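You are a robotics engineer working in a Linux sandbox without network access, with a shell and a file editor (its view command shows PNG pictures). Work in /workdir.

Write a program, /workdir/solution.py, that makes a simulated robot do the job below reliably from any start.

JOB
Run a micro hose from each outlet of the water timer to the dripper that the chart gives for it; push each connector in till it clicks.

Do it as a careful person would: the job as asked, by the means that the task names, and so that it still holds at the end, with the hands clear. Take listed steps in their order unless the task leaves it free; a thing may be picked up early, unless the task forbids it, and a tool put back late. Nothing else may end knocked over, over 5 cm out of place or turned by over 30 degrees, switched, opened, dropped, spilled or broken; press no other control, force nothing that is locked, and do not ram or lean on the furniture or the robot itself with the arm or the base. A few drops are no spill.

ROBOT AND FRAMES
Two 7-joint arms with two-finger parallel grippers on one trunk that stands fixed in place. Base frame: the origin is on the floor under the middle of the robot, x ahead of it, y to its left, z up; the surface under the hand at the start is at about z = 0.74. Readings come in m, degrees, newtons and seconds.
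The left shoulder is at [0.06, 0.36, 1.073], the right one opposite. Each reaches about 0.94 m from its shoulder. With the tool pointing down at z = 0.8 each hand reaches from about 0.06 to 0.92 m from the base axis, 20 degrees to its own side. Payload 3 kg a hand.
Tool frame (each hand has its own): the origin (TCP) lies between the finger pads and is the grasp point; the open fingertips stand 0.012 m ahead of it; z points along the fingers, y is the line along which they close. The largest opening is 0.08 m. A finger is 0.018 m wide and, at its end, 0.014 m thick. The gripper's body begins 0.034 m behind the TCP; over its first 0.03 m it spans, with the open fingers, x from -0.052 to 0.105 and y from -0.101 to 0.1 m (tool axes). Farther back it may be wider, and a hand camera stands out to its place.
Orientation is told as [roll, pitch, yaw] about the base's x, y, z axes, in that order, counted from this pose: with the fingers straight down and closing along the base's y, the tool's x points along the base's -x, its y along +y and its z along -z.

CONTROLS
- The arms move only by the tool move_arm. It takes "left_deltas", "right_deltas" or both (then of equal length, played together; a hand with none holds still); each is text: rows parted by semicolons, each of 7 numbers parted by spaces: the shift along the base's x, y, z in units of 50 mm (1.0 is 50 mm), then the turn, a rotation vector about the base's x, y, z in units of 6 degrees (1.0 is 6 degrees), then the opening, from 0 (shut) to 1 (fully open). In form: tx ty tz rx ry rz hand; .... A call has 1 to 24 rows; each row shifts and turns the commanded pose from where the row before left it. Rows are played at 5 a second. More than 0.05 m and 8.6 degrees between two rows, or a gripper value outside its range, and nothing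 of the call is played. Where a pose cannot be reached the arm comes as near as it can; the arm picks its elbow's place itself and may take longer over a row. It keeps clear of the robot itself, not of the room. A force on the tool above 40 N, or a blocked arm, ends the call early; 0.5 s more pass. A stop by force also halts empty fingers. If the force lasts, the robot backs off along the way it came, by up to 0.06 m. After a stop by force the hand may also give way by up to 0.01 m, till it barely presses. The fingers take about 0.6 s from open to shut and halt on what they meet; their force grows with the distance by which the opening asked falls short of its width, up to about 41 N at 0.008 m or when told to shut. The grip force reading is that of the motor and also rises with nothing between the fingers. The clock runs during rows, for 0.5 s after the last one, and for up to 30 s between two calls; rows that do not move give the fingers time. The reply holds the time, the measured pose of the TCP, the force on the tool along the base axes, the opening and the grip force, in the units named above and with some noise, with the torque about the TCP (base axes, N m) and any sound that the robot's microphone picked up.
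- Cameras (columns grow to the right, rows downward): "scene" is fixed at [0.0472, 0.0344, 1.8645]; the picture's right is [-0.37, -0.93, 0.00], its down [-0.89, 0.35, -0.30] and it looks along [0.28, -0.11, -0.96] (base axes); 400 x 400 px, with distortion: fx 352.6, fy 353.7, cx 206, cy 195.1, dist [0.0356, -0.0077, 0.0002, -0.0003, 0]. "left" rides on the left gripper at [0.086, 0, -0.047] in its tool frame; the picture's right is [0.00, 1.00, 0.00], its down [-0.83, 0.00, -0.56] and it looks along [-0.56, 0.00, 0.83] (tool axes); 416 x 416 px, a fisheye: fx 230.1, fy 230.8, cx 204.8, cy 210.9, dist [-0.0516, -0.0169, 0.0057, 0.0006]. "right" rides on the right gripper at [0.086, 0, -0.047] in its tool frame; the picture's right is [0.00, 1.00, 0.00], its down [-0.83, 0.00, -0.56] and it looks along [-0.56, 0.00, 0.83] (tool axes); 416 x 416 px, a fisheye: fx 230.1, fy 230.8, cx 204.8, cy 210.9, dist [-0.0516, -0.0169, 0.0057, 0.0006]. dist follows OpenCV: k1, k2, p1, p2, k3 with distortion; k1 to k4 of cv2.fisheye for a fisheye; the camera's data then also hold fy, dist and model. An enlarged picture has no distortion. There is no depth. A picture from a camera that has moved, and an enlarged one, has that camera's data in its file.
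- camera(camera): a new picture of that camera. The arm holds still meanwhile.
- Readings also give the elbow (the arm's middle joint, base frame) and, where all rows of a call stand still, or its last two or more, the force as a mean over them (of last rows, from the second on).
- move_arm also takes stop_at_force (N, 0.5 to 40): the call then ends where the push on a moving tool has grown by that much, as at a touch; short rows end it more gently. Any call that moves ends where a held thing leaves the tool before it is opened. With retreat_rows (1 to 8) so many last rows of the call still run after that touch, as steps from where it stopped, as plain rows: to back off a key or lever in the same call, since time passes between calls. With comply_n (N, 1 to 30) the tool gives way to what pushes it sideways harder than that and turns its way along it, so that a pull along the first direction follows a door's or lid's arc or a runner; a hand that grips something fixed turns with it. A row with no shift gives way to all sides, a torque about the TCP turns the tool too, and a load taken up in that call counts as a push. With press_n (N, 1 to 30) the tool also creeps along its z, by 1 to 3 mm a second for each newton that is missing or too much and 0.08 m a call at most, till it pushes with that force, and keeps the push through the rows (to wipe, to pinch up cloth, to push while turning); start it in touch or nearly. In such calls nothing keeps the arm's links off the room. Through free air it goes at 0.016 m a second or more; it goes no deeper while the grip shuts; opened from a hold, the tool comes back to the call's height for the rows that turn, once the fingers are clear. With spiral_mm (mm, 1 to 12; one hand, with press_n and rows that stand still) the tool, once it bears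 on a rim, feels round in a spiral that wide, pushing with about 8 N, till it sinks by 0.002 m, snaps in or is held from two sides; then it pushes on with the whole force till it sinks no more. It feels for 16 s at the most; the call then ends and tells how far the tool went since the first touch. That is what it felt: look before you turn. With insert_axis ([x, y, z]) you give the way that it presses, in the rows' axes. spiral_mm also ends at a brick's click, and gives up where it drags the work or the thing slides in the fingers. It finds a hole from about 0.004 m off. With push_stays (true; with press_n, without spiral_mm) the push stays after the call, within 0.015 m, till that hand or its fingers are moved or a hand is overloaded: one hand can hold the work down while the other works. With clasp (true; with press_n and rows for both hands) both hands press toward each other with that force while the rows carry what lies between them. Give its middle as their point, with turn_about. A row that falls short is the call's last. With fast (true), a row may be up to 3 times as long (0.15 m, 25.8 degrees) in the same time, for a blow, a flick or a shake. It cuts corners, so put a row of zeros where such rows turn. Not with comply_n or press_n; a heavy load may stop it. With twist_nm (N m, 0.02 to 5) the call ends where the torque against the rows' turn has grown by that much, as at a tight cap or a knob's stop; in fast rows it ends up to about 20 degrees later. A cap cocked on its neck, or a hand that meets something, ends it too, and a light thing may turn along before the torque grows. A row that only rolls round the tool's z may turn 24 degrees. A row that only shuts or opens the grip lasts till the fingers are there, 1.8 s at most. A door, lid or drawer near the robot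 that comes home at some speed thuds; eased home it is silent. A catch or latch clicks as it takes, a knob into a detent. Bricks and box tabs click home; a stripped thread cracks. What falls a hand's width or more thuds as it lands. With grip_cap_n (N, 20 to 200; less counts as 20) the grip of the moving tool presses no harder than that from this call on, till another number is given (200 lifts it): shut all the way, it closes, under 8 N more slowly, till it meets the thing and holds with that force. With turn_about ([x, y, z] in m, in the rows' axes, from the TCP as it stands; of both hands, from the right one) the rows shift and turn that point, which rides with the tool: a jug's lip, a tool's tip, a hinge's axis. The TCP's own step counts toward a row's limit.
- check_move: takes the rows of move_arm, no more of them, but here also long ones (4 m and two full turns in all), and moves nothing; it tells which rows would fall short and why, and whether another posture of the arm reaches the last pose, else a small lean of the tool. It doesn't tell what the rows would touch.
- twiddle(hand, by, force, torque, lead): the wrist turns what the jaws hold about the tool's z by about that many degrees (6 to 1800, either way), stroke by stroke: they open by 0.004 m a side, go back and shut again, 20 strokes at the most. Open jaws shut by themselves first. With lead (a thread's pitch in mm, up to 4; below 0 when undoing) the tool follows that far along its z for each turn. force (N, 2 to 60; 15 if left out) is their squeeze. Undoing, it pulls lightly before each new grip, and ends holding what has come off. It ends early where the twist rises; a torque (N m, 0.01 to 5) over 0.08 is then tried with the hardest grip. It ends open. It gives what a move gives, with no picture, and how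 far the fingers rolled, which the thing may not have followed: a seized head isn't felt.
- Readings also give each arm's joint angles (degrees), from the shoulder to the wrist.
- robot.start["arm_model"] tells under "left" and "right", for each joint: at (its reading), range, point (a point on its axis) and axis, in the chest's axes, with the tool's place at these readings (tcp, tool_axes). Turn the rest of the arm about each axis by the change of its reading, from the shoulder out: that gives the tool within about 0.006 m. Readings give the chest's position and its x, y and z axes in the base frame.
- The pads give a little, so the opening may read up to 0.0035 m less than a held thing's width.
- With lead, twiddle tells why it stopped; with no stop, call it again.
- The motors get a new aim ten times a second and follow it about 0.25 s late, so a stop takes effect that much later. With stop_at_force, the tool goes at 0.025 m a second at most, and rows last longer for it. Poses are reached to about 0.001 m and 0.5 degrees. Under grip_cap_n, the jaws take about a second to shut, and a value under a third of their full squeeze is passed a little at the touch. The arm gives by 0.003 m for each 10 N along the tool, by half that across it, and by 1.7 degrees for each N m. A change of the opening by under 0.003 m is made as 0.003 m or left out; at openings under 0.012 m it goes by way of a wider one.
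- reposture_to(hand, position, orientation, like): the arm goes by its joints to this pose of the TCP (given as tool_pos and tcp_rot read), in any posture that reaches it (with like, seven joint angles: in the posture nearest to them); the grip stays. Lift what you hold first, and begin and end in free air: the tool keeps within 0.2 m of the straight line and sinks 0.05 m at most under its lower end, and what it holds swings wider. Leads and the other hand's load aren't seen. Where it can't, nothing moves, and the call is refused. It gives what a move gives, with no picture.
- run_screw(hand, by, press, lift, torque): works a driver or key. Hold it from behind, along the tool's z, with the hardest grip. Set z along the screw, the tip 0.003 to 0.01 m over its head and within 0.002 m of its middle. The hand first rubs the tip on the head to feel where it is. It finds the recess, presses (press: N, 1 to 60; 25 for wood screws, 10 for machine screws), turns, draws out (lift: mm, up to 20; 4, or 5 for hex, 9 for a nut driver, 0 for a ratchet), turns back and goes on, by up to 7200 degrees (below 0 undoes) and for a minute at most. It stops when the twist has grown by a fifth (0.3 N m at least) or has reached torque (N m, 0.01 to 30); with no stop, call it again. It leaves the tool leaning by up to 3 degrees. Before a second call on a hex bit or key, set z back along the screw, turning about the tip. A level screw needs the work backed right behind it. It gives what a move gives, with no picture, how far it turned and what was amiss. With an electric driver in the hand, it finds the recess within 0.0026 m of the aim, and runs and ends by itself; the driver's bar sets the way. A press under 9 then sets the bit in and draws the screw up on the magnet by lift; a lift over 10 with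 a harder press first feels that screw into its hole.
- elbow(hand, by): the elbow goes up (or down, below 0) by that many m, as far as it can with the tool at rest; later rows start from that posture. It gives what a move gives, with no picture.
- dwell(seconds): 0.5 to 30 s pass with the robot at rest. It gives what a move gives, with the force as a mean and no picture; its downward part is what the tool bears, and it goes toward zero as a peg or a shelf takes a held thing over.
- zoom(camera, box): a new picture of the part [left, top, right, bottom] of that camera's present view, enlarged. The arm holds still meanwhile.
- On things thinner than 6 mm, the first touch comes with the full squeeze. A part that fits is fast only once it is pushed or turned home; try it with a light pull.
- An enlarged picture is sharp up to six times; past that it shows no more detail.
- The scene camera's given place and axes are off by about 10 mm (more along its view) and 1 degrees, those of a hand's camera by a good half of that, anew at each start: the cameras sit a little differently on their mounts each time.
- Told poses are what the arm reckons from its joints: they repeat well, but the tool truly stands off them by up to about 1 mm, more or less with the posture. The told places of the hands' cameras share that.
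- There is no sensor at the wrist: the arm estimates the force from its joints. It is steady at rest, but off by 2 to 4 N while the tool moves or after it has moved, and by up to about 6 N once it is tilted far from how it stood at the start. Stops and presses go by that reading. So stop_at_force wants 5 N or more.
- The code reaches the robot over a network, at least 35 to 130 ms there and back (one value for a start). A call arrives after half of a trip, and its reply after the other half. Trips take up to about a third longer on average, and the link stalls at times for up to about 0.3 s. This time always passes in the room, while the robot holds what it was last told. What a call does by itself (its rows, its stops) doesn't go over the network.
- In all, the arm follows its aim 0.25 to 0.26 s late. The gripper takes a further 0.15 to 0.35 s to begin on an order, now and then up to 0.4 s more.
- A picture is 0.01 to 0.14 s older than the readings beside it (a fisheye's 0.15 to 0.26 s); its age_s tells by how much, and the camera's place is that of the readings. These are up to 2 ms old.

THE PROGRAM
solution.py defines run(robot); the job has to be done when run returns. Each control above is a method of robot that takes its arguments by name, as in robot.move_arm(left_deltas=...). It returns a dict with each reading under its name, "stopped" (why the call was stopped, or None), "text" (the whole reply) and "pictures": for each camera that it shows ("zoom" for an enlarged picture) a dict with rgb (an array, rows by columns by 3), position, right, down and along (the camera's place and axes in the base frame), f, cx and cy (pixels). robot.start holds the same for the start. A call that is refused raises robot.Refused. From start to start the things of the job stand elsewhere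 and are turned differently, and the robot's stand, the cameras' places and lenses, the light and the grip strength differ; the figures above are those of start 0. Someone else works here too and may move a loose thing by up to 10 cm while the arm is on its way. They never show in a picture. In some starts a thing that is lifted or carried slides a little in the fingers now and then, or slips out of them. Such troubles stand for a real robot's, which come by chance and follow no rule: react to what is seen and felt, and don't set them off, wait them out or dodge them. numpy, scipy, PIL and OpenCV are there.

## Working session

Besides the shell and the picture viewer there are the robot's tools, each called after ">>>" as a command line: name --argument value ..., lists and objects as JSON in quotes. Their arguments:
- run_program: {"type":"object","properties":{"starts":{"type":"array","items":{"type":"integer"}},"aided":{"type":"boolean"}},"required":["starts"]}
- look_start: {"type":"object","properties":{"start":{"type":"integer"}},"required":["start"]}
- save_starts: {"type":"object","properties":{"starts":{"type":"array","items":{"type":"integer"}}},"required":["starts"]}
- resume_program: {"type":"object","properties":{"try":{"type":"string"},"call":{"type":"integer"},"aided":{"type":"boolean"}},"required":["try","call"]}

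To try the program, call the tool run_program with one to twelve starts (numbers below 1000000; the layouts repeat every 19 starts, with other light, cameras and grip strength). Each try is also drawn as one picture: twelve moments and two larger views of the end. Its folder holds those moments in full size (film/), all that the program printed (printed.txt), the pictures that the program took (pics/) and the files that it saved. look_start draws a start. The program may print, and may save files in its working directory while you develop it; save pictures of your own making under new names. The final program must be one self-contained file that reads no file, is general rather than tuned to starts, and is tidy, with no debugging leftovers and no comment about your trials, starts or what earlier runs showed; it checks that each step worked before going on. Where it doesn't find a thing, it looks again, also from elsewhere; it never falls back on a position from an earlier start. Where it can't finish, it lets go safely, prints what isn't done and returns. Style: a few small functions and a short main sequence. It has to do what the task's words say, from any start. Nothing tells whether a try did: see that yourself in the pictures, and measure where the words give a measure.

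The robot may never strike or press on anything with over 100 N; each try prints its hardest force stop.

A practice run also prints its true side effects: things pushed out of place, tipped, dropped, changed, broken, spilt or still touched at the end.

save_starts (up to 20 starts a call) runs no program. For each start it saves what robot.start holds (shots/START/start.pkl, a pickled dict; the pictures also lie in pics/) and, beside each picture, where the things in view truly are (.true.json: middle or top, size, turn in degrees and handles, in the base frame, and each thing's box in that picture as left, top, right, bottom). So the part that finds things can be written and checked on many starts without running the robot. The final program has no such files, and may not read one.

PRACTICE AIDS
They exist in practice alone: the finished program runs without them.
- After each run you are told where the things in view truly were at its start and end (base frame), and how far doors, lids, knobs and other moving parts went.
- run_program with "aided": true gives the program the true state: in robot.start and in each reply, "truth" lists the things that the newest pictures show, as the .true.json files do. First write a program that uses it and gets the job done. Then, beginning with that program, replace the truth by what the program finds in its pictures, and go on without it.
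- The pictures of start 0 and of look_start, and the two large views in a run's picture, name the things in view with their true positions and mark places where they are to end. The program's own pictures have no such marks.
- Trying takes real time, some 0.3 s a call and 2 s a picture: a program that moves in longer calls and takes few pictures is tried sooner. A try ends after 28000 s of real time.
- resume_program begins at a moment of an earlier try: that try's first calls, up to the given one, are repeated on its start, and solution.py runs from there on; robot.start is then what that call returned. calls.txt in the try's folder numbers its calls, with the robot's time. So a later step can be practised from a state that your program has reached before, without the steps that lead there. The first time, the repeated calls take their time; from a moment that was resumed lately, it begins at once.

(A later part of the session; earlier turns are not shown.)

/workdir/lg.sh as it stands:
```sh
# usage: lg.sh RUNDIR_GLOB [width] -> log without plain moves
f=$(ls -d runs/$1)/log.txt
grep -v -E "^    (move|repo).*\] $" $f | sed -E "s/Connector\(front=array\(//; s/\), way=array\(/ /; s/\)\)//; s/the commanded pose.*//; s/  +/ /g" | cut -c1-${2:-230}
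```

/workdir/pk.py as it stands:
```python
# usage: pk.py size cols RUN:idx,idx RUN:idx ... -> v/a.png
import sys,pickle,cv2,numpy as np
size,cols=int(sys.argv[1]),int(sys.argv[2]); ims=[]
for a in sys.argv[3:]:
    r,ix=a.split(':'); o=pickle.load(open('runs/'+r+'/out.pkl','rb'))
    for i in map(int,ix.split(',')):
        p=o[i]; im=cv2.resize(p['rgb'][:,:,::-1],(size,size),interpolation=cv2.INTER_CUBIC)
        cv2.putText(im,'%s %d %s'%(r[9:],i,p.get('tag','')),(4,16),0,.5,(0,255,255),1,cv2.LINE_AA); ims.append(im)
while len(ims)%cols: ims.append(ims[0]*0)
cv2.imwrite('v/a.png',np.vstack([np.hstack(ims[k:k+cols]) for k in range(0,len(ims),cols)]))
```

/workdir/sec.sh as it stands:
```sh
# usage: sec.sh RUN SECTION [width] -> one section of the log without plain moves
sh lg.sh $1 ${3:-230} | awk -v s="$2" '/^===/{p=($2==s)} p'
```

>>> run_program --starts '[40,46,51,53,45,48,52,55]'

```text
start 40: the program ran to its end; ended at 2236 s after 1522 calls; force stops 0; side effects: none; picture: runs/028_start40/film.png
truly, at the start (base frame, m): micro hose middle [0.248, 0.15, 0.744]; hose connector middle [0.247, 0.336, 0.747], turned 180.0 degrees; hose connector middle [0.248, -0.037, 0.747], turned 180.0 degrees; micro hose middle [0.243, -0.416, 0.746]; hose connector middle [0.296, -0.242, 0.748], turned -122.0 degrees; hose connector middle [0.237, -0.601, 0.747], turned -171.0 degrees; micro hose middle [0.288, 0.09, 0.744]; hose connector middle [0.275, 0.276, 0.747], turned -177.0 degrees; hose connector middle [0.3, -0.096, 0.747], turned -177.0 degrees; micro hose middle [0.248, -0.291, 0.744]; hose connector middle [0.214, -0.107, 0.747], turned -179.0 degrees; hose connector middle [0.278, -0.476, 0.747], turned 177.0 degrees; micro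 hose middle [0.377, 0.126, 0.744]; hose connector middle [0.415, 0.309, 0.747], turned 168.0 degrees; hose connector middle [0.34, -0.057, 0.747], turned 168.0 degrees; micro hose middle [0.358, -0.355, 0.744]
truly, at the end (base frame, m): micro hose middle [0.472, -0.294, 0.888]; hose connector middle [0.419, -0.213, 0.792], turned -3.0 degrees; hose connector middle [0.49, -0.375, 0.808], turned 180.0 degrees; micro hose middle [0.47, -0.095, 0.888]; hose connector middle [0.49, -0.015, 0.808], turned 0.0 degrees; hose connector middle [0.418, -0.171, 0.792], turned -150.0 degrees; micro hose middle [0.461, -0.256, 0.884]; hose connector middle [0.418, -0.255, 0.793], turned -54.0 degrees; hose connector middle [0.49, -0.195, 0.808], turned -177.0 degrees; micro hose middle [0.458, -0.008, 0.89]; hose connector middle [0.49, 0.075, 0.808], turned 1.0 degrees; hose connector middle [0.418, -0.087, 0.792], turned -178.0 degrees; micro hose middle [0.45, -0.052, 0.887]; hose connector middle [0.49, -0.105, 0.808], turned 0.0 degrees; hose connector middle [0.418, -0.045, 0.792], turned -117.0 degrees; micro hose middle [0.436, -0.39, 0.817]
O4 right hand: the right hand did not get where it should
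O4 right hand: the right hand did not get where it should
O4 right hand: the right hand did not get where it should
O4 right hand: the right hand did not get where it should
O4 right hand: the right hand did not get where it should
O4 left hand: no clear place on the table
O4 left hand: no clear place on the table
O4 right hand: the right hand did not get where it should
O4 right hand: the right hand did not get where it should
O4 left hand: no clear place on the table
Not done: no hose runs from outlets [3].

start 46: the program ran to its end; ended at 2034 s after 1438 calls; force stops 0; side effects: none; picture: runs/028_start46/film.png
truly, at the start (base frame, m): micro hose middle [0.24, 0.117, 0.744]; hose connector middle [0.241, 0.304, 0.747], turned 179.0 degrees; hose connector middle [0.238, -0.069, 0.747], turned 179.0 degrees; micro hose middle [0.215, -0.331, 0.744]; hose connector middle [0.207, -0.145, 0.747], turned -178.0 degrees; hose connector middle [0.223, -0.518, 0.747], turned -178.0 degrees; micro hose middle [0.292, 0.148, 0.744]; hose connector middle [0.291, 0.335, 0.747], turned 180.0 degrees; hose connector middle [0.293, -0.038, 0.747], turned 180.0 degrees; micro hose middle [0.258, -0.346, 0.744]; hose connector middle [0.249, -0.16, 0.747], turned -178.0 degrees; hose connector middle [0.267, -0.532, 0.747], turned -178.0 degrees; micro hose middle [0.337, 0.09, 0.744]; hose connector middle [0.35, 0.276, 0.747], turned 175.0 degrees; hose connector middle [0.323, -0.096, 0.747], turned 175.0 degrees; micro hose middle [0.314, -0.375, 0.744]
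truly, at the end (base frame, m): micro hose middle [0.478, -0.236, 0.885]; hose connector middle [0.418, -0.163, 0.792], turned -8.0 degrees; hose connector middle [0.49, -0.325, 0.808], turned 180.0 degrees; micro hose middle [0.451, -0.207, 0.886]; hose connector middle [0.49, -0.145, 0.808], turned 0.0 degrees; hose connector middle [0.418, -0.205, 0.792], turned 124.0 degrees; micro hose middle [0.454, -0.157, 0.889]; hose connector middle [0.418, -0.079, 0.792], turned 1.0 degrees; hose connector middle [0.49, -0.235, 0.808], turned -180.0 degrees; micro hose middle [0.461, 0.041, 0.89]; hose connector middle [0.49, 0.125, 0.808], turned 2.0 degrees; hose connector middle [0.418, -0.037, 0.792], turned 179.0 degrees; micro hose middle [0.453, -0.002, 0.888]; hose connector middle [0.49, -0.055, 0.808], turned 1.0 degrees; hose connector middle [0.418, 0.005, 0.792], turned -149.0 degrees; micro hose middle [0.468, -0.044, 0.888]
D3 right hand: a hose lies out of reach
D3 right hand: a hose lies out of reach
D3 right hand: no clear place on the table
D3 right hand: a hose lies out of reach
D3 right hand: no clear place on the table
D3 right hand: a hose lies out of reach
O0 left hand: the left hand did not get where it should
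O0 left hand: the left hand did not get where it should
All six hoses are plugged in.

start 51: the program ran to its end; ended at 1292 s after 880 calls; force stops 0; side effects: none; picture: runs/028_start51/film.png
truly, at the start (base frame, m): micro hose middle [0.228, 0.172, 0.744]; hose connector middle [0.244, 0.358, 0.747], turned 175.0 degrees; hose connector middle [0.212, -0.014, 0.747], turned 175.0 degrees; micro hose middle [0.235, -0.308, 0.744]; hose connector middle [0.224, -0.122, 0.747], turned -177.0 degrees; hose connector middle [0.246, -0.494, 0.747], turned -177.0 degrees; micro hose middle [0.279, 0.224, 0.744]; hose connector middle [0.298, 0.409, 0.747], turned 174.0 degrees; hose connector middle [0.26, 0.038, 0.747], turned 174.0 degrees; micro hose middle [0.258, -0.21, 0.744]; hose connector middle [0.249, -0.024, 0.747], turned -178.0 degrees; hose connector middle [0.267, -0.397, 0.747], turned -178.0 degrees; micro hose middle [0.361, 0.187, 0.744]; hose connector middle [0.386, 0.372, 0.747], turned 172.0 degrees; hose connector middle [0.337, 0.002, 0.747], turned 172.0 degrees; micro hose middle [0.367, -0.276, 0.744]
truly, at the end (base frame, m): micro hose middle [0.473, -0.189, 0.888]; hose connector middle [0.419, -0.113, 0.792], turned 3.0 degrees; hose connector middle [0.49, -0.275, 0.808], turned -180.0 degrees; micro hose middle [0.472, 0.089, 0.888]; hose connector middle [0.418, 0.013, 0.792], turned 175.0 degrees; micro hose middle [0.454, -0.109, 0.889]; hose connector middle [0.418, -0.029, 0.792], turned -27.0 degrees; hose connector middle [0.49, -0.185, 0.808], turned -179.0 degrees; micro hose middle [0.459, 0.007, 0.889]; hose connector middle [0.49, 0.085, 0.808], turned 0.0 degrees; hose connector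 middle [0.418, -0.071, 0.792], turned -149.0 degrees; micro hose middle [0.454, 0.056, 0.885]; hose connector middle [0.49, -0.005, 0.808], turned 1.0 degrees; hose connector middle [0.418, 0.055, 0.792], turned -166.0 degrees; micro hose middle [0.448, -0.16, 0.882]; hose connector middle [0.418, -0.155, 0.792], turned 0.0 degrees
All six hoses are plugged in.

start 53: the program ran to its end; ended at 1691 s after 1141 calls; force stops 0; side effects: none; picture: runs/028_start53/film.png
truly, at the start (base frame, m): micro hose middle [0.221, 0.149, 0.744]; hose connector middle [0.215, 0.335, 0.747], turned -179.0 degrees; hose connector middle [0.228, -0.037, 0.747], turned -179.0 degrees; micro hose middle [0.237, -0.293, 0.744]; hose connector middle [0.251, -0.107, 0.747], turned 175.0 degrees; hose connector middle [0.224, -0.479, 0.747], turned 175.0 degrees; micro hose middle [0.334, 0.196, 0.744]; hose connector middle [0.371, 0.379, 0.747], turned 171.0 degrees; hose connector middle [0.29, 0.014, 0.747], turned 170.0 degrees; micro hose middle [0.292, -0.289, 0.744]; hose connector middle [0.296, -0.103, 0.747], turned 178.0 degrees; hose connector middle [0.288, -0.476, 0.747], turned 178.0 degrees; micro hose middle [0.307, 0.251, 0.745]; hose connector middle [0.303, 0.437, 0.747], turned 178.0 degrees; hose connector middle [0.341, 0.071, 0.748], turned -78.0 degrees; micro hose middle [0.33, -0.219, 0.744]
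truly, at the end (base frame, m): micro hose middle [0.471, -0.192, 0.888]; hose connector middle [0.418, -0.113, 0.792], turned -3.0 degrees; hose connector middle [0.49, -0.275, 0.808], turned 180.0 degrees; micro hose middle [0.469, 0.091, 0.888]; hose connector middle [0.49, 0.175, 0.808], turned 0.0 degrees; hose connector middle [0.418, 0.013, 0.792], turned -179.0 degrees; micro hose middle [0.471, 0.005, 0.887]; hose connector middle [0.49, 0.085, 0.808], turned 2.0 degrees; hose connector middle [0.417, -0.071, 0.792], turned -148.0 degrees; micro hose middle [0.455, 0.054, 0.885]; hose connector middle [0.49, -0.005, 0.808], turned 0.0 degrees; hose connector middle [0.418, 0.055, 0.792], turned -149.0 degrees; micro hose middle [0.467, -0.108, 0.888]; hose connector middle [0.418, -0.029, 0.792], turned -59.0 degrees; hose connector middle [0.49, -0.185, 0.808], turned -179.0 degrees; micro hose middle [0.466, -0.159, 0.883]
O4 right hand: the right hand did not get where it should
All six hoses are plugged in.

start 45: the program ran to its end; ended at 1395 s after 944 calls; force stops 0; side effects: none; picture: runs/028_start45/film.png
truly, at the start (base frame, m): micro hose middle [0.273, 0.087, 0.744]; hose connector middle [0.266, 0.274, 0.747], turned -179.0 degrees; hose connector middle [0.279, -0.099, 0.747], turned -179.0 degrees; micro hose middle [0.27, -0.359, 0.744]; hose connector middle [0.266, -0.172, 0.747], turned -179.0 degrees; hose connector middle [0.274, -0.545, 0.747], turned -180.0 degrees; micro hose middle [0.329, 0.076, 0.744]; hose connector middle [0.306, 0.261, 0.747], turned -173.0 degrees; hose connector middle [0.353, -0.109, 0.747], turned -174.0 degrees; micro hose middle [0.339, -0.391, 0.744]; hose connector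 middle [0.342, -0.205, 0.747], turned 179.0 degrees; hose connector middle [0.337, -0.578, 0.747], turned 179.0 degrees; micro hose middle [0.396, 0.043, 0.744]; hose connector middle [0.405, 0.229, 0.747], turned 177.0 degrees; hose connector middle [0.388, -0.144, 0.747], turned 177.0 degrees; micro hose middle [0.41, -0.388, 0.744]
truly, at the end (base frame, m): micro hose middle [0.52, -0.29, 0.888]; hose connector middle [0.468, -0.213, 0.792], turned 0.0 degrees; hose connector middle [0.54, -0.375, 0.809], turned -180.0 degrees; micro hose middle [0.518, -0.009, 0.888]; hose connector middle [0.54, 0.075, 0.808], turned 0.0 degrees; hose connector middle [0.467, -0.087, 0.792], turned -151.0 degrees; micro hose middle [0.522, -0.095, 0.887]; hose connector middle [0.54, -0.015, 0.808], turned 0.0 degrees; hose connector middle [0.468, -0.171, 0.792], turned -125.0 degrees; micro hose middle [0.517, -0.209, 0.889]; hose connector middle [0.467, -0.129, 0.793], turned -30.0 degrees; hose connector middle [0.54, -0.285, 0.808], turned 180.0 degrees; micro hose middle [0.504, -0.046, 0.885]; hose connector middle [0.54, -0.105, 0.808], turned 0.0 degrees; hose connector middle [0.468, -0.045, 0.792], turned -161.0 degrees; micro hose middle [0.514, -0.258, 0.883]
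All six hoses are plugged in.

start 48: the program ran to its end; ended at 1622 s after 1065 calls; force stops 0; side effects: none; picture: runs/028_start48/film.png
truly, at the start (base frame, m): micro hose middle [0.287, 0.114, 0.744]; hose connector middle [0.283, 0.301, 0.747], turned -179.0 degrees; hose connector middle [0.29, -0.072, 0.747], turned -179.0 degrees; micro hose middle [0.276, -0.34, 0.744]; hose connector middle [0.287, -0.154, 0.747], turned 176.0 degrees; hose connector middle [0.265, -0.526, 0.747], turned 176.0 degrees; micro hose middle [0.341, 0.146, 0.744]; hose connector middle [0.353, 0.332, 0.747], turned 176.0 degrees; hose connector middle [0.33, -0.04, 0.747], turned 176.0 degrees; micro hose middle [0.328, -0.279, 0.744]; hose connector middle [0.348, -0.094, 0.747], turned 173.0 degrees; hose connector middle [0.309, -0.465, 0.747], turned 173.0 degrees; micro hose middle [0.382, 0.167, 0.744]; hose connector middle [0.393, 0.353, 0.747], turned 176.0 degrees; hose connector middle [0.372, -0.02, 0.747], turned 176.0 degrees; micro hose middle [0.37, -0.34, 0.744]
truly, at the end (base frame, m): micro hose middle [0.516, -0.242, 0.888]; hose connector middle [0.468, -0.163, 0.792], turned -10.0 degrees; hose connector middle [0.54, -0.325, 0.808], turned -180.0 degrees; micro hose middle [0.52, 0.042, 0.888]; hose connector middle [0.54, 0.125, 0.808], turned 2.0 degrees; hose connector middle [0.468, -0.037, 0.792], turned -178.0 degrees; micro hose middle [0.52, -0.045, 0.888]; hose connector middle [0.54, 0.035, 0.808], turned 0.0 degrees; hose connector middle [0.467, -0.121, 0.792], turned -148.0 degrees; micro hose middle [0.525, -0.174, 0.889]; hose connector middle [0.468, -0.205, 0.792], turned -30.0 degrees; hose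 connector middle [0.54, -0.145, 0.808], turned -180.0 degrees; micro hose middle [0.508, 0.005, 0.885]; hose connector middle [0.54, -0.055, 0.808], turned 0.0 degrees; hose connector middle [0.468, 0.005, 0.792], turned -148.0 degrees; micro hose middle [0.514, -0.159, 0.89]
O3 right hand: a place is out of the right arm's reach
All six hoses are plugged in.

start 52: the program ran to its end; ended at 1683 s after 1099 calls; force stops 0; side effects: none; picture: runs/028_start52/film.png
truly, at the start (base frame, m): micro hose middle [0.282, 0.055, 0.744]; hose connector middle [0.283, 0.242, 0.747], turned 179.0 degrees; hose connector middle [0.281, -0.131, 0.747], turned 179.0 degrees; micro hose middle [0.274, -0.392, 0.744]; hose connector middle [0.256, -0.207, 0.747], turned -175.0 degrees; hose connector middle [0.292, -0.578, 0.747], turned -175.0 degrees; micro hose middle [0.326, 0.045, 0.744]; hose connector middle [0.328, 0.232, 0.747], turned 179.0 degrees; hose connector middle [0.323, -0.141, 0.747], turned 179.0 degrees; micro hose middle [0.323, -0.389, 0.744]; hose connector middle [0.315, -0.202, 0.747], turned -178.0 degrees; hose connector middle [0.332, -0.575, 0.747], turned -178.0 degrees; micro hose middle [0.401, 0.101, 0.744]; hose connector middle [0.442, 0.283, 0.747], turned 167.0 degrees; hose connector middle [0.36, -0.081, 0.747], turned 167.0 degrees; micro hose middle [0.423, -0.351, 0.744]
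truly, at the end (base frame, m): micro hose middle [0.509, -0.012, 0.889]; hose connector middle [0.54, 0.075, 0.808], turned 1.0 degrees; hose connector middle [0.467, -0.087, 0.792], turned -180.0 degrees; micro hose middle [0.495, -0.25, 0.885]; hose connector middle [0.468, -0.255, 0.792], turned 0.0 degrees; hose connector middle [0.54, -0.195, 0.808], turned 180.0 degrees; micro hose middle [0.506, -0.291, 0.89]; hose connector middle [0.468, -0.213, 0.792], turned 16.0 degrees; hose connector middle [0.54, -0.375, 0.808], turned 180.0 degrees; micro hose middle [0.507, -0.092, 0.889]; hose connector middle [0.54, -0.015, 0.808], turned 0.0 degrees; hose connector middle [0.468, -0.171, 0.792], turned -137.0 degrees; micro hose middle [0.495, -0.052, 0.887]; hose connector middle [0.54, -0.105, 0.808], turned 2.0 degrees; hose connector middle [0.468, -0.045, 0.792], turned -147.0 degrees; micro hose middle [0.503, -0.21, 0.889]
D2 left hand: the left hand did not get where it should
All six hoses are plugged in.

start 55: the program ran to its end; ended at 1546 s after 1027 calls; force stops 0; side effects: none; picture: runs/028_start55/film.png
truly, at the start (base frame, m): micro hose middle [0.278, 0.052, 0.744]; hose connector middle [0.296, 0.238, 0.747], turned 174.0 degrees; hose connector middle [0.259, -0.134, 0.747], turned 174.0 degrees; micro hose middle [0.335, -0.457, 0.744]; hose connector middle [0.284, -0.278, 0.747], turned -165.0 degrees; hose connector middle [0.386, -0.637, 0.747], turned -165.0 degrees; micro hose middle [0.326, 0.057, 0.744]; hose connector middle [0.345, 0.242, 0.747], turned 174.0 degrees; hose connector middle [0.307, -0.129, 0.747], turned 174.0 degrees; micro hose middle [0.402, -0.359, 0.746]; hose connector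 middle [0.331, -0.188, 0.748], turned -67.0 degrees; hose connector middle [0.454, -0.538, 0.747], turned -158.0 degrees; micro hose middle [0.447, 0.136, 0.744]; hose connector middle [0.505, 0.314, 0.747], turned 161.0 degrees; hose connector middle [0.389, -0.041, 0.747], turned 161.0 degrees; micro hose middle [0.378, -0.314, 0.744]
truly, at the end (base frame, m): micro hose middle [0.508, -0.008, 0.889]; hose connector middle [0.54, 0.075, 0.808], turned 2.0 degrees; hose connector middle [0.468, -0.087, 0.792], turned -164.0 degrees; micro hose middle [0.488, -0.242, 0.884]; hose connector middle [0.468, -0.255, 0.792], turned -78.0 degrees; hose connector middle [0.54, -0.195, 0.808], turned -179.0 degrees; micro hose middle [0.505, -0.29, 0.89]; hose connector middle [0.468, -0.213, 0.792], turned 0.0 degrees; hose connector middle [0.54, -0.375, 0.808], turned -179.0 degrees; micro hose middle [0.508, -0.094, 0.89]; hose connector middle [0.54, -0.015, 0.808], turned -14.0 degrees; hose connector middle [0.468, -0.171, 0.792], turned -118.0 degrees; micro hose middle [0.497, -0.051, 0.886]; hose connector middle [0.54, -0.105, 0.808], turned 3.0 degrees; hose connector middle [0.468, -0.045, 0.792], turned -149.0 degrees; micro hose middle [0.505, -0.207, 0.889]
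D2 left hand: the connector is not held well
All six hoses are plugged in.
```

```bash
cd /workdir; grep -c leant runs/028_*/log.txt; sh sec.sh 028_start40 O4 200 | head -70
```

```text
runs/028_start40/log.txt:0
runs/028_start45/log.txt:0
runs/028_start46/log.txt:0
runs/028_start48/log.txt:0
runs/028_start51/log.txt:0
runs/028_start52/log.txt:0
runs/028_start53/log.txt:0
runs/028_start55/log.txt:0
=== O4
scene [149, 150, 151, 152, 153, 154]
ties 
 [-0.006 -0.3827 0.7505] [0. 0. 0. 0. 1.25 0. ]* 
 [ 0.1086 -0.4932 0.7404] [0. 0. 0. 0. 0. 1.25] 
 [0.0728 0.4929 0.7496] [1.2 0. 0. 0. 0. 0. ] 
 left [-0.017 -0.3724 0.7401]
refit 155 [ 0.4148, -0.5328, 0.7478] [-0.7296, -0.5058, -0.4602] 0.86 0.88 moved [ 2.9526 -0.3318 -2.6352]
refit 156 [ 0.4149, -0.5327, 0.7476] [-0.728 , -0.5032, -0.4656] 0.89 0.88 moved [ 0.1128 0.0922 -0.2715]
refit 157 [ 0.416 , -0.5321, 0.7465] [-0.792 , -0.5304, -0.3023] 0.88 0.60 moved [ 1.0279 0.6033 -1.0204]
held 158 [14.5675 -0.5988 25.6747] 47.9 0.94 0.80 0.0135
slid 159 [ 0.1361 -0.4166 -4.1086] 0.85 0.0135
 move r 1131.1 [0.4081, -0.1305, 0.8255] [-0.1, -46.7, 0.1] F [1.1, 0.3, 3.6] w 0.0135 q [-62, -56, 117, 165, -5, -33, 81] ['right hand out of reach, approached as far as the arm can: row 3 (row 3: jo
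TROUBLE the right hand did not get where it should
peek 160 trouble
scene [161, 162, 163, 164, 165, 166]
ties 
 [-0.0043 -0.3836 0.7484] [0. 0. 0. 0. 1.31 0.01]* 
 [ 0.1044 -0.4889 0.7498] [0. 0. 0. 0. 0. 1.22] 
 [0.0725 0.4919 0.7513] [1.18 0. 0. 0. 0. 0. ] 
 left [-0.006 -0.3827 0.7505]
blocked 1.01
lay_out [-0.0043 -0.3836 0.7484] [ 0.0113 -0.3725 0.7561] 35.31645145280634 -> [-0.0824 -0.3189 0.7615] 49.999999999999986
LAID
peek 167 laid
scene [168, 169, 170, 171, 172, 173]
ties 
 [-0.0989 -0.326 0.7492] [0. 0. 0. 0. 1.28 0. ]* 
 [ 0.1044 -0.491 0.748 ] [0. 0. 0. 0. 0. 1.23] 
 [0.0732 0.4928 0.7498] [1.16 0. 0. 0. 0. 0. ] 
 left [-0.0953 -0.3342 0.7475]
refit 174 [ 0.3208, -0.4752, 0.7469] [-0.9331, -0.2135, -0.2894] 0.78 0.84 moved [ 1.9233 0.5881 -2.322 ]
refit 175 [ 0.32 , -0.4755, 0.7489] [-0.9379, -0.2106, -0.2756] 0.68 0.79 moved [-0.8073 -0.2753 2.0743]
refit 176 [ 0.3214, -0.4752, 0.7459] [-0.9333, -0.1998, -0.2983] 0.95 0.55 moved [ 1.3476 0.3211 -3.0029]
held 177 [16.3059 -0.0216 25.2793] 49.6 0.95 0.79 0.0135
slid 178 [-0.0075 -0.522 -4.8559] 0.85 0.0135
 move r 1260.5 [0.4103, -0.129, 0.8227] [-0.3, -46.8, -0.1] F [3.3, -0.6, 2.4] w 0.0135 q [-62, -56, 117, 164, -5, -33, 81] ['right hand out of reach, approached as far as the arm can: row 3 (row 3: j
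TROUBLE the right hand did not get where it should
peek 179 trouble
scene [180, 181, 182, 183, 184, 185]
ties 
 [-0.0982 -0.3252 0.753 ] [0. 0. 0. 0. 1.3 0. ]* 
 [0.0723 0.4911 0.7527] [1.16 0. 0. 0. 0. 0. ] 
 [ 0.1041 -0.4894 0.7473] [0. 0. 0. 0. 0. 1.22] 
 left [-0.0989 -0.326 0.7492]
refit 186 [ 0.3223, -0.4753, 0.7469] [-0.9302, -0.2049, -0.3046] 0.74 0.88 moved [ 2.6432 -0.2819 -6.0783]
refit 187 [ 0.3221, -0.4751, 0.7476] [-0.938 , -0.199 , -0.2839] 0.77 0.86 moved [-0.2642 0.1661 0.6971]
refit 188 [ 0.3231, -0.4752, 0.7472] [-0.9691, -0.1955, -0.1503] 0.90 0.67 moved [ 1.0528 -0.1053 -0.412 ]
held 189 [13.9219 -0.3609 25.5951] 48.5 0.95 0.70 0.0133
slid 190 [ 0.0754 -0.4794 -4.0655] 0.86 0.0133
 move r 1332.9 [0.4083, -0.1297, 0.8242] [-0.2, -46.9, -0.1] F [1.7, -1.4, 1.0] w 0.0133 q [-62, -56, 117, 165, -5, -33, 82] ['right hand out of reach, approached as far as the arm can: row 3 (row 3: 
TROUBLE the right hand did not get where it should
peek 191 trouble
scene [192, 193, 194, 195, 196, 197]
ties 
 [-0.0966 -0.3257 0.7527] [0. 0. 0. 0. 1.29 0. ]* 
 [0.0739 0.4934 0.7487] [1.16 0. 0. 0. 0. 0. ] 
 [ 0.1055 -0.4922 0.7439] [0. 0. 0. 0. 0. 1.21] 
 left [-0.0982 -0.3252 0.753 ]
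refit 198 [ 0.3234, -0.4743, 0.7469] [-0.9304, -0.1889, -0.314 ] 0.79 0.92 moved [ 2.1603 1.1611 -5.8264]
refit 199 [ 0.3227, -0.4742, 0.7487] [-0.9491, -0.1877, -0.2531] 0.76 0.78 moved [-0.6426 0.1547 1.8309]
refit 200 [ 0.3239, -0.4741, 0.7472] [-0.9704, -0.1852, -0.1551] 0.88 0.64 moved [ 1.1925 0.1267 -1.4932]
held 201 [13.7771 -0.366 25.9721] 47.4 0.96 0.70 0.0133
slid 202 [ 0.0395 -0.4106 -4.0672] 0.85 0.0133
 move r 1404.5 [0.4076, -0.1304, 0.8253] [0.0, -47.3, -0.1] F [2.3, -0.5, 3.6] w 0.0133 q [-61, -58, 116, 165, -7, -34, 84] ['right hand out of reach, approached as far as the arm can: row 3 (row 3: j
TROUBLE the right hand did not get where it should
peek 203 trouble
scene [204, 205, 206, 207, 208, 209]
ties 
 [-0.0958 -0.3253 0.752 ] [0. 0. 0. 0. 1.32 0. ]* 
```

```bash
cd /workdir && for r in runs/028_*; do echo -n "$r: "; grep -E "^(===|sunk|pushed|LAID|TROUBLE)" $r/log.txt | awk '/^===/{printf " | %s",$2} /^sunk/{printf " s%s%s",$(NF-1),($NF=="True"?"*":"")} /^pushed/{printf " p%s",($NF=="True"?"*":"")} /^LAID/{printf " L"} /^TROUBLE/{printf " T"}'; echo; done
```

```text
runs/028_start40:  | D0 s46.1 p* | D5 s44.0* | D1 L s46.3* | D4 s45.1 p* | D2 s46.4 p* | D3 L s45.7* | O2 s49.5 p* | O3 L s49.9* | O1 s46.5 p* | O4 T L T T T T T T T T T L | O0 L L s47.5 p* | O5 L L s50.9 p* | end
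runs/028_start45:  | D0 s45.1* | D5 s46.2* | D1 s45.0* | D4 s46.1 p* | D2 s45.2* | D3 s46.1* | O2 s37.0 p* | O3 L s49.5 p* | O1 L s41.5 p* | O4 L s46.7* | O0 L s40.6 p* | O5 L s49.7 p* | end
runs/028_start46:  | D0 s44.7* | D5 s45.0* | D1 L s44.6 p* | D4 L s49.5* | D2 s39.8 p* | D3 T T T T T T L s42.6 p* | O2 L s47.0* | O3 L s51.7 p* | O1 L s44.1 p* | O4 L s49.6 p* | O0 T L L T s46.0* | O5 L L s48.4 p* | end
runs/028_start48:  | D0 s44.7 p* | D5 s45.0 p* | D1 s43.9 p* | D4 s44.4 p* | D2 s45.7* | D3 L s45.0 p* | O2 L s44.9 p* | O3 T L s45.5* | O1 L s41.7 p* | O4 L s50.4 p* | O0 L s47.2 p* | O5 L s48.2* | end
runs/028_start51:  | D0 s45.5* | D5 s45.7* | D1 s43.3* | D4 s47.2* | D2 s42.3 p* | D3 s44.8 p* | O2 s34.3* | O3 L s47.9 p* | O1 s45.9 p* | O4 L s50.5 p* | O0 s48.8 p* | O5 L s49.6 p* | end
runs/028_start52:  | D0 s41.4 p* | D5 L s46.0* | D1 L s41.4* | D4 s46.8 p* | D2 T s40.4 p* | D3 L s44.5* | O2 L s48.6 p* | O3 L s50.1 p* | O1 s48.5 p* | O4 s49.9* | O0 L s46.6 p* | O5 L s47.8 p* | end
runs/028_start53:  | D0 s43.6 p* | D5 s45.1* | D1 s40.8 p* | D4 L s45.9* | D2 L s43.8* | D3 L s46.5 p* | O2 L s50.1 p* | O3 L s48.3 p* | O1 L s39.9 p* | O4 T s44.9* | O0 L L s44.4 p* | O5 L s42.4 p* | end
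runs/028_start55:  | D0 s45.2 p* | D5 s47.0 p* | D1 L s45.9 p* | D4 s45.6 p* | D2 T s46.9 p* | D3 s46.7 p* | O2 L s47.4 p* | O3 L s53.9 p p* | O1 s51.9 p* | O4 L s50.9 p* | O0 s46.3 p* | O5 L s48.9 p* | end
```

```bash
cd /workdir && awk '/^=== O4/{p=1} p' runs/028_start40/log.txt | awk '/^held/{q++} q==1' | head -24 | cut -c1-420; echo; for r in 46 53 52 48 55; do echo "--- $r"; grep -B3 -E "^TROUBLE (the (left|right) hand did|a place|the conn)" runs/028_start$r/log.txt | cut -c1-380; done
```

```text
held 158 [14.5675 -0.5988 25.6747] 47.9 0.94 0.80 0.0135
    move r 1121.7 [0.4441, -0.4593, 0.9894] [0.1, 10.1, 34.9] F [0.2, 0.9, 0.7] w 0.0135 q [2, -16, -14, 148, -13, 56, -38] 
    move r 1124.3 [0.3397, -0.2843, 1.0] [0.0, 0.3, 0.2] F [1.0, 0.1, -1.3] w 0.0135 q [11, -44, 4, 168, 4, 56, 12] 
    move r 1126.8 [0.3584, -0.1289, 0.92] [0.0, -20.3, -0.3] F [-0.1, -0.8, 1.8] w 0.0135 q [4, -21, 41, 169, -3, 12, 48] 
    move r 1128.7 [0.4095, -0.1289, 0.8527] [0.0, -53.9, 0.0] F [4.3, -0.5, 3.6] w 0.0135 q [-54, -61, 114, 167, 1, -33, 82] 
    move r 1129.7 [0.4082, -0.1288, 0.8418] [-0.3, -47.1, 0.3] F [1.9, 0.1, 1.3] w 0.0135 q [-59, -54, 113, 166, -6, -31, 79] 
slid 159 [ 0.1361 -0.4166 -4.1086] 0.85 0.0135
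    move r 1131.1 [0.4081, -0.1305, 0.8255] [-0.1, -46.7, 0.1] F [1.1, 0.3, 3.6] w 0.0135 q [-62, -56, 117, 165, -5, -33, 81] ['right hand out of reach, approached as far as the arm can: row 3 (row 3: joint 6 at its end (1 is at the shoulder); short by 0.01 m and 0.0 degrees)']
    move r 1132.5 [0.4081, -0.1303, 0.9501] [-0.1, -46.7, -0.3] F [3.7, -0.4, 0.6] w 0.0135 q [-31, -40, 78, 171, -9, -13, 64] 
    move r 1137.3 [0.4275, -0.5243, 0.9501] [0.3, 23.7, 34.9] F [-1.1, 0.7, -0.6] w 0.0135 q [-31, -6, 14, 144, -20, 59, -40] 
    move r 1139.5 [0.4265, -0.5233, 0.787] [-0.1, 23.5, 34.6] F [1.6, 1.0, 1.4] w 0.0135 q [-32, 19, 12, 143, -38, 39, -21] 
    move r 1141.2 [0.4265, -0.5242, 0.765] [-0.1, 23.5, 34.6] F [0.0, 1.5, 1.2] w 0.0135 q [-31, 23, 10, 142, -41, 37, -19] 
TROUBLE the right hand did not get where it should
peek 160 trouble
    move r 1142.6 [0.4265, -0.5242, 0.7651] [-0.1, 23.5, 34.6] F [-0.1, 1.5, 1.2] w 0.0285 q [-31, 22, 10, 142, -41, 37, -19] 
    move r 1145.0 [0.4267, -0.5242, 1.0496] [0.0, 23.4, 34.7] F [-0.1, 1.1, -1.2] w 0.0285 q [-30, -16, 13, 138, -16, 73, -46] 
    move r 1147.3 [0.3196, -0.6597, 1.1005] [0.1, 0.1, 0.0] F [0.0, 2.3, 2.8] w 0.0797 q [-44, -28, -4, 142, -2, 66, -47] 
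    repo r 1148.9 [0.3195, -0.66, 1.1002] [0.0, -0.2, -0.1] F [0.7, 1.2, 1.3] w 0.0797 q [-19, -32, -27, 142, -15, 67, -36] 
    move l 1153.0 [0.4804, 0.1799, 1.0429] [-0.3, 19.8, -0.1] F [1.2, 1.8, -1.4] w 0.08 q [7, -3, 13, 124, 8, 78, 17] 
    move l 1155.4 [0.2877, 0.1642, 1.0345] [0.1, 10.3, 0.4] F [0.9, -2.2, -1.0] w 0.08 q [17, -40, 19, 158, 18, 71, 24] 
    move l 1156.3 [0.288, 0.164, 1.0504] [0.1, 10.3, 0.3] F [1.0, -0.1, -0.9] w 0.08 q [17, -41, 18, 156, 18, 74, 24] 
    move l 1160.3 [0.3188, 0.6602, 1.0993] [0.1, -0.2, -0.3] F [-1.3, -0.8, -2.8] w 0.08 q [-10, -34, -34, 142, -20, 69, -32] 
    repo l 1161.3 [0.32, 0.6598, 1.0999] [0.1, -0.2, -0.2] F [0.0, -0.5, -2.2] w 0.08 q [-18, -32, -27, 142, -15, 67, -36] 
    move r 1164.0 [0.4756, -0.4686, 1.0415] [0.0, 20.2, 0.3] F [-0.1, 1.3, 0.3] w 0.0797 q [-5, -7, -7, 128, -5, 78, -11] 

--- 46
    move l 1598.8 [0.5222, 0.3906, 0.7557] [-0.2, -0.2, -73.2] F [-3.0, -0.3, -0.5] w 0.0136 q [5, 26, -6, 141, 14, 13, -87] 
    move l 1600.3 [0.5216, 0.3901, 0.8192] [0.2, 0.1, -72.8] F [-3.3, 0.3, -1.6] w 0.0136 q [11, 16, -13, 144, 10, 21, -84] 
    move l 1601.5 [0.465, 0.3724, 0.8188] [0.3, -0.1, -83.8] F [-0.4, 0.8, 0.6] w 0.0 q [11, 9, -12, 155, 7, 16, -91] ['stopped in row 4 (left hand): the held thing left the tool; the commanded pose is now the measured one']
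TROUBLE the left hand did not get where it should
--
    move l 1742.9 [0.4012, 0.347, 0.7573] [0.2, 40.8, -30.0] F [-0.3, 0.2, 0.4] w 0.0284 q [9, 27, -1, 138, -17, 56, -7] 
    move l 1744.1 [0.4012, 0.347, 0.7573] [0.2, 40.8, -30.0] F [-0.3, 0.2, 0.4] w 0.0136 q [9, 27, -1, 138, -17, 56, -7] 
    move l 1745.5 [0.4009, 0.346, 0.8165] [0.1, 40.7, -30.0] F [0.3, 0.0, -0.4] w 0.0 q [9, 17, 0, 140, -15, 63, -9] ['stopped in row 5 (left hand): the held thing left the tool; the commanded pose is now the measured one']
TROUBLE the left hand did not get where it should
--- 53
    move r 1255.5 [0.461, -0.3854, 0.8292] [0.3, 0.0, 31.0] F [1.4, -0.2, -1.0] w 0.0046 q [8, 7, -10, 156, 5, 18, -38] 
    move r 1258.2 [0.3477, -0.3427, 0.8296] [0.0, 0.0, 48.0] F [1.2, -1.4, 0.5] w 0.0046 q [55, -11, -64, 173, -42, 16, -17] 
    move r 1259.3 [0.3477, -0.3425, 0.8104] [-0.1, 0.0, 47.9] F [0.8, -1.1, -0.6] w 0.0046 q [82, -3, -88, 174, -29, 7, -25] ["right hand out of reach, approached as far as the arm can: row 2 (row 2: the arm would meet the robot's body; short by 0.01 m and 0.0 degrees)"]
TROUBLE the right hand did not get where it should
--- 52
    move l 623.0 [0.4411, 0.2711, 0.9504] [-0.1, 43.9, -102.1] F [0.1, -2.5, -0.3] w 0.0136 q [22, -6, 8, 148, -47, 63, -42] 
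    move l 625.2 [0.4406, 0.2712, 0.7818] [0.6, 43.6, -102.0] F [-0.4, -1.4, 2.0] w 0.0136 q [21, 21, 5, 144, -64, 50, -18] 
    move l 626.9 [0.4398, 0.2717, 0.7612] [-0.2, 44.0, -102.5] F [-0.9, -1.5, 2.0] w 0.0136 q [21, 25, 4, 142, -66, 50, -16] 
TROUBLE the left hand did not get where it should
--- 48
travel [-35, 50, 65, 135, -100, 45, 40]
    repo r 896.6 [0.4027, -0.2993, 1.0501] [0.0, 0.1, 177.1] F [3.6, -0.9, 0.8] w 0.0798 q [86, -79, -59, 149, -57, 95, -118] 
cannot right [[0.4, -0.3, 1.05, 177.26, 0.0], [0.4, -0.3, 0.76, 177.26, 0.0], [0.4, -0.3, 0.82, 177.26, 0.0], [0.31, -0.25, 0.82, 204.0, 0.0], [0.31, -0.25, 0.76, 204.0, 0.0]] right hand would fall short: row 4, 5 (row 4: joint 4, 7 at its end (1 is at the shoulder); short by 0.007 m and 2.0 degrees; another posture of the arm reaches the last pose)
TROUBLE a place is out of the right arm's reach
--- 55
    move l 551.0 [0.5025, 0.3028, 0.9503] [0.0, 44.6, -108.3] F [-1.4, 2.3, 0.1] w 0.0133 q [21, -2, 0, 144, -56, 57, -47] 
    move l 553.2 [0.5029, 0.3028, 0.7832] [0.4, 44.3, -108.3] F [-1.0, 2.4, 0.6] w 0.0133 q [20, 24, -2, 138, -72, 46, -25] 
    move l 554.8 [0.502, 0.3025, 0.7613] [-0.3, 44.3, -108.7] F [-0.4, 1.3, -0.1] w 0.0133 q [21, 28, -2, 136, -74, 46, -22] 
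TROUBLE the connector is not held well
```

```bash
cd /workdir && sh sec.sh 028_start46 D3 170 | grep -v -E "^(peek|scene|refit|pressed)" | tail -32; echo; sh sec.sh 028_start52 D2 260 | grep -v -E "^(peek|scene|end|traced)" | head -9;  sh sec.sh 028_start55 D2 200 | grep -v -E "^(peek|scene|end|traced)" | head -8
```

```text
traced [-0.1972 -0.4271 0.7486] [-0.2106 -0.0654 0.7485] 0.90
blocked 4.00
TROUBLE a hose lies out of reach
end [-0.1964 -0.4266 0.7512] [-0.0474 -0.9983 -0.034 ] 4.00
end [-0.21 -0.0384 0.7528] [-0.0241 0.9978 0.0622] 4.00
end [-0.0232 0.3322 0.7517] [-0.9354 0.2334 -0.2656] 1.00
end [-0.1047 0.2123 0.7477] [-0.914 0.132 -0.3837] 0.01
end [0.0995 0.4986 0.7499] [-0.3621 0.9319 -0.0221] 1.26
end [ 0.0994 -0.4868 0.7568] [-0.5654 -0.7948 0.2204] 5.20
end [ 0.0006 -0.3906 0.7547] [-0.7805 -0.5917 -0.2017] 5.19
traced [-0.1047 0.2123 0.7477] [0.0724 0.0414 0.8274] 0.49
traced [-0.0232 0.3322 0.7517] [0.0688 0.1353 0.8255] 0.51
traced [0.0995 0.4986 0.7499] [0.0698 0.2271 0.8249] 0.60
traced [-0.21 -0.0384 0.7528] [-0.1961 -0.4001 0.7495] 0.92
blocked 4.00
lay_out [-0.21 -0.0384 0.7528] [-0.2092 -0.0712 0.7566] -88.61382830909311 -> [-0.1608 -0.0648 0.7659] -95.99999999999993
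LAID
end [-0.2003 -0.4184 0.7454] [-0.1892 -0.9709 -0.1466] 4.01
end [-0.1046 0.2124 0.7481] [-0.9246 0.1279 -0.3589] 1.02
end [-0.0236 0.3326 0.752 ] [-0.9438 0.2383 -0.2289] 1.00
end [-0.1544 -0.0325 0.7532] [0.1404 0.9874 0.0733] 0.00
end [ 0.1049 -0.4907 0.7482] [-0.2816 -0.9462 -0.1595] 5.14
end [ 0.0015 -0.3885 0.7545] [-0.8079 -0.554 -0.2007] 5.12
end [0.0996 0.4983 0.7501] [-0.3989 0.9161 0.0403] 1.25
traced [-0.1544 -0.0325 0.7532] [-0.1969 -0.3928 0.7462] 0.94
held 154 [13.332 -1.7723 29.3114] 42.6 0.98 0.26 0.0134
slid 155 [ 0.2729 -0.4344 -2.5944] 0.82 0.0134
 move l 968.9 [0.4786, -0.1451, 0.8231] [-0.6, -44.7, 0.5] F [-4.6, 1.7, 0.0] w 0.0132 q [106, 56, -53, 118, -9, 6, 84] ['the left tool went since the first touch: [-0.00
sunk [ 0.2548 -1.6213 7.2203] 1.8 42.6 False
regrip 0.0136 [-4.3 2.8 -1.6]
 move l 975.6 [0.482, -0.1456, 0.819] [-0.3, -43.8, 0.7] F [-10.3, 8.2, 29.3] w 0.0136 q [104, 56, -52, 117, -9, 7, 83] ['heard: snap']
pushed [-7.8925 1.2392 18.5426] True

=== D2
refit 90 [0.4439, 0.289 , 0.7459] [ 0.2057, 0.9777, -0.0431] 0.90 0.64 moved [ 1.1214 -3.295 -2.2932]
refit 91 [0.4439, 0.2898, 0.7482] [0.2052, 0.9787, 0.0009] 0.79 0.75 moved [0.0217 0.8178 2.3114]
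refit 92 [0.4441, 0.2899, 0.7466] [ 0.2085, 0.9774, -0.0357] 0.94 0.28 moved [ 0.1908 0.0797 -1.6158]
TROUBLE the left hand did not get where it should
refit 100 [0.4446, 0.2921, 0.7465] [ 0.0738, 0.9966, -0.0362] 0.89 0.67 moved [ 1.8967 -3.5311 -0.6048]
refit 101 [0.4445, 0.2927, 0.7483] [0.0759, 0.9971, 0.0057] 0.81 0.62 moved [-0.1072 0.6415 1.7797]
refit 102 [0.4446, 0.2928, 0.7472] [ 0.0826, 0.9959, -0.0373] 0.96 0.18 moved [ 0.0817 0.0786 -1.0661]
held 103 [15.5696 1.04 27.4629] 40.4 0.92 0.08 0.0136
=== D2
refit 81 [0.5071, 0.3208, 0.7432] [ 0.2268, 0.7477, -0.6241] 0.61 0.53 moved [-3.2655 -2.1867 -5.232 ]
refit 82 [0.5074, 0.3216, 0.749 ] [0.3123, 0.9493, 0.0354] 0.35 0.58 moved [0.3042 0.8161 5.824 ]
 move l 544.0 [0.5017, 0.3039, 0.7595] [0.1, 45.1, -108.1] F [-0.6, 2.9, 2.7] w 0.0285 q [22, 28, -3, 136, -74, 46, -22] ["stopped in row 4 (left hand): the force on the tool changed by as much as was
refit 83 [0.5075, 0.3211, 0.7456] [ 0.3108, 0.9454, -0.0977] 0.36 0.47 moved [ 0.0924 -0.4676 -3.4166]
held 84 [ 7.8501 -1.2683 33.3524] 39.4 0.37 0.67 0.0133
 move l 550.0 [0.5015, 0.3031, 0.9498] [-0.1, 45.0, -108.3] F [-0.3, 2.0, -0.8] w 0.0133 q [21, -2, 0, 144, -57, 58, -47] ['heard: thud']
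TROUBLE the connector is not held well
```

View /workdir/runs/028_start46/film.png

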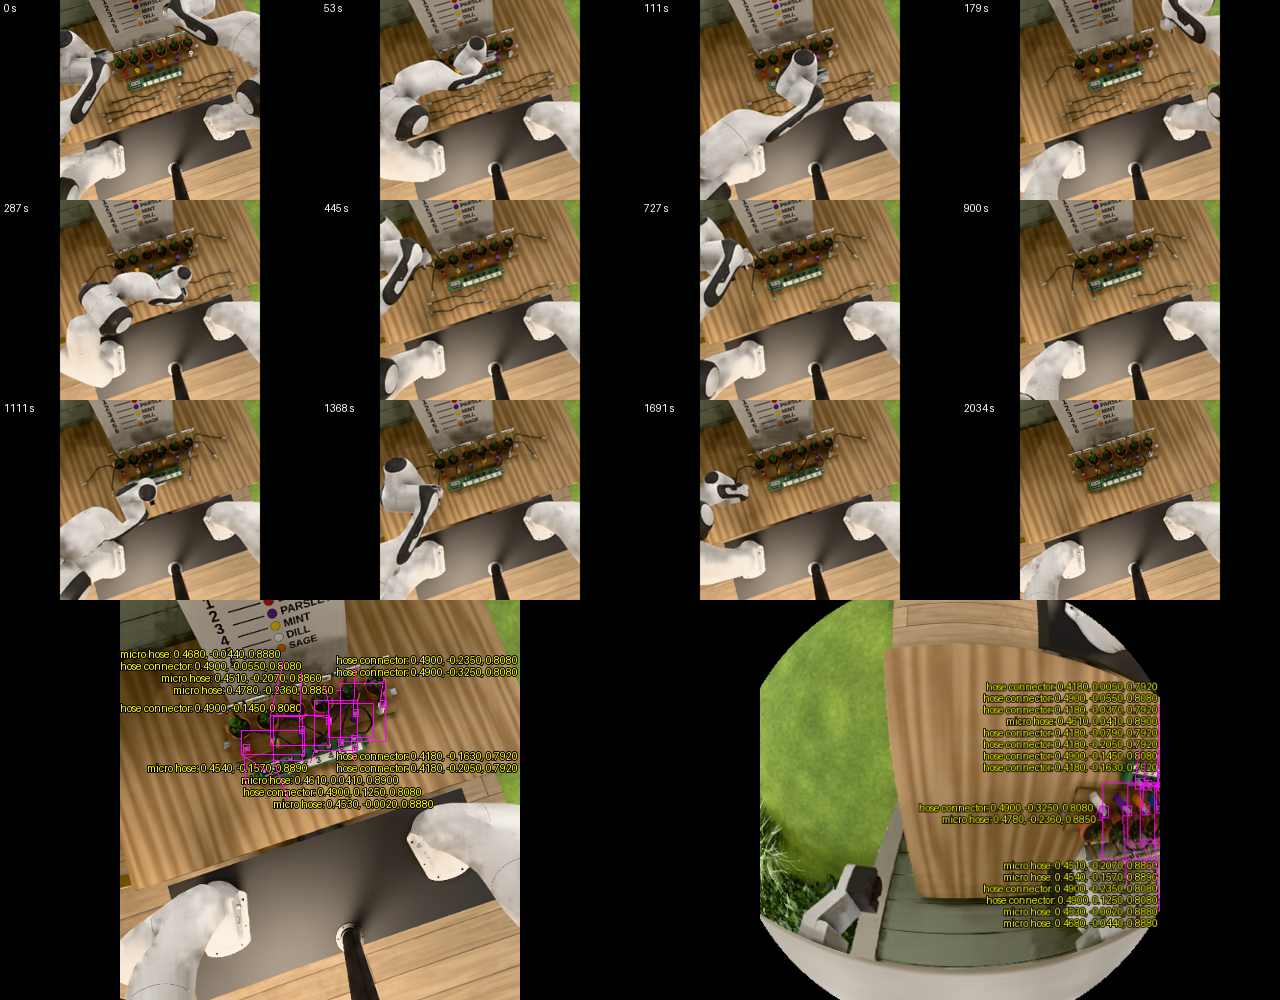

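```bash
cd /workdir && awk '/^=== D2/{p=1} p' runs/028_start52/log.txt | awk '/^refit 92/{q++} q==1' | head -12 | cut -c1-250; python pk.py 320 4 028_start55:81,82,83,84 028_start52:90,91,92,103
```

```text
refit 92 Connector(front=array([0.4441, 0.2899, 0.7466]), way=array([ 0.2085,  0.9774, -0.0357])) 0.94 0.28 moved [ 0.1908  0.0797 -1.6158]
    move l 617.5 [0.4399, 0.2706, 0.7577] [0.0, 43.6, -102.5] F [-1.9, -5.1, 14.2] w 0.0278 q [22, 26, 4, 142, -66, 49, -16] 
    move l 618.7 [0.4405, 0.2712, 0.7577] [0.0, 43.8, -102.2] F [-1.7, -5.4, 13.1] w 0.0136 q [22, 26, 4, 141, -66, 50, -16] 
    move l 620.5 [0.4397, 0.2742, 0.8141] [-0.3, 45.1, -102.3] F [-0.1, -1.9, 0.0] w 0.0136 q [22, 16, 5, 145, -61, 54, -23] 
    move l 622.0 [0.4396, 0.2735, 0.9504] [-0.4, 45.1, -102.3] F [-0.2, -2.3, 0.4] w 0.0136 q [22, -6, 8, 148, -47, 64, -41] 
    move l 623.0 [0.4411, 0.2711, 0.9504] [-0.1, 43.9, -102.1] F [0.1, -2.5, -0.3] w 0.0136 q [22, -6, 8, 148, -47, 63, -42] 
    move l 625.2 [0.4406, 0.2712, 0.7818] [0.6, 43.6, -102.0] F [-0.4, -1.4, 2.0] w 0.0136 q [21, 21, 5, 144, -64, 50, -18] 
    move l 626.9 [0.4398, 0.2717, 0.7612] [-0.2, 44.0, -102.5] F [-0.9, -1.5, 2.0] w 0.0136 q [21, 25, 4, 142, -66, 50, -16] 
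TROUBLE the left hand did not get where it should
peek 93 trouble
    move l 628.3 [0.4399, 0.2717, 0.7613] [-0.2, 44.0, -102.5] F [-0.9, -1.5, 2.0] w 0.0275 q [21, 25, 4, 142, -66, 50, -16] 
    move l 630.8 [0.4397, 0.2713, 1.0502] [-0.2, 43.8, -102.5] F [-0.5, -1.8, 2.1] w 0.0275 q [22, -18, 9, 145, -40, 74, -54] 
```

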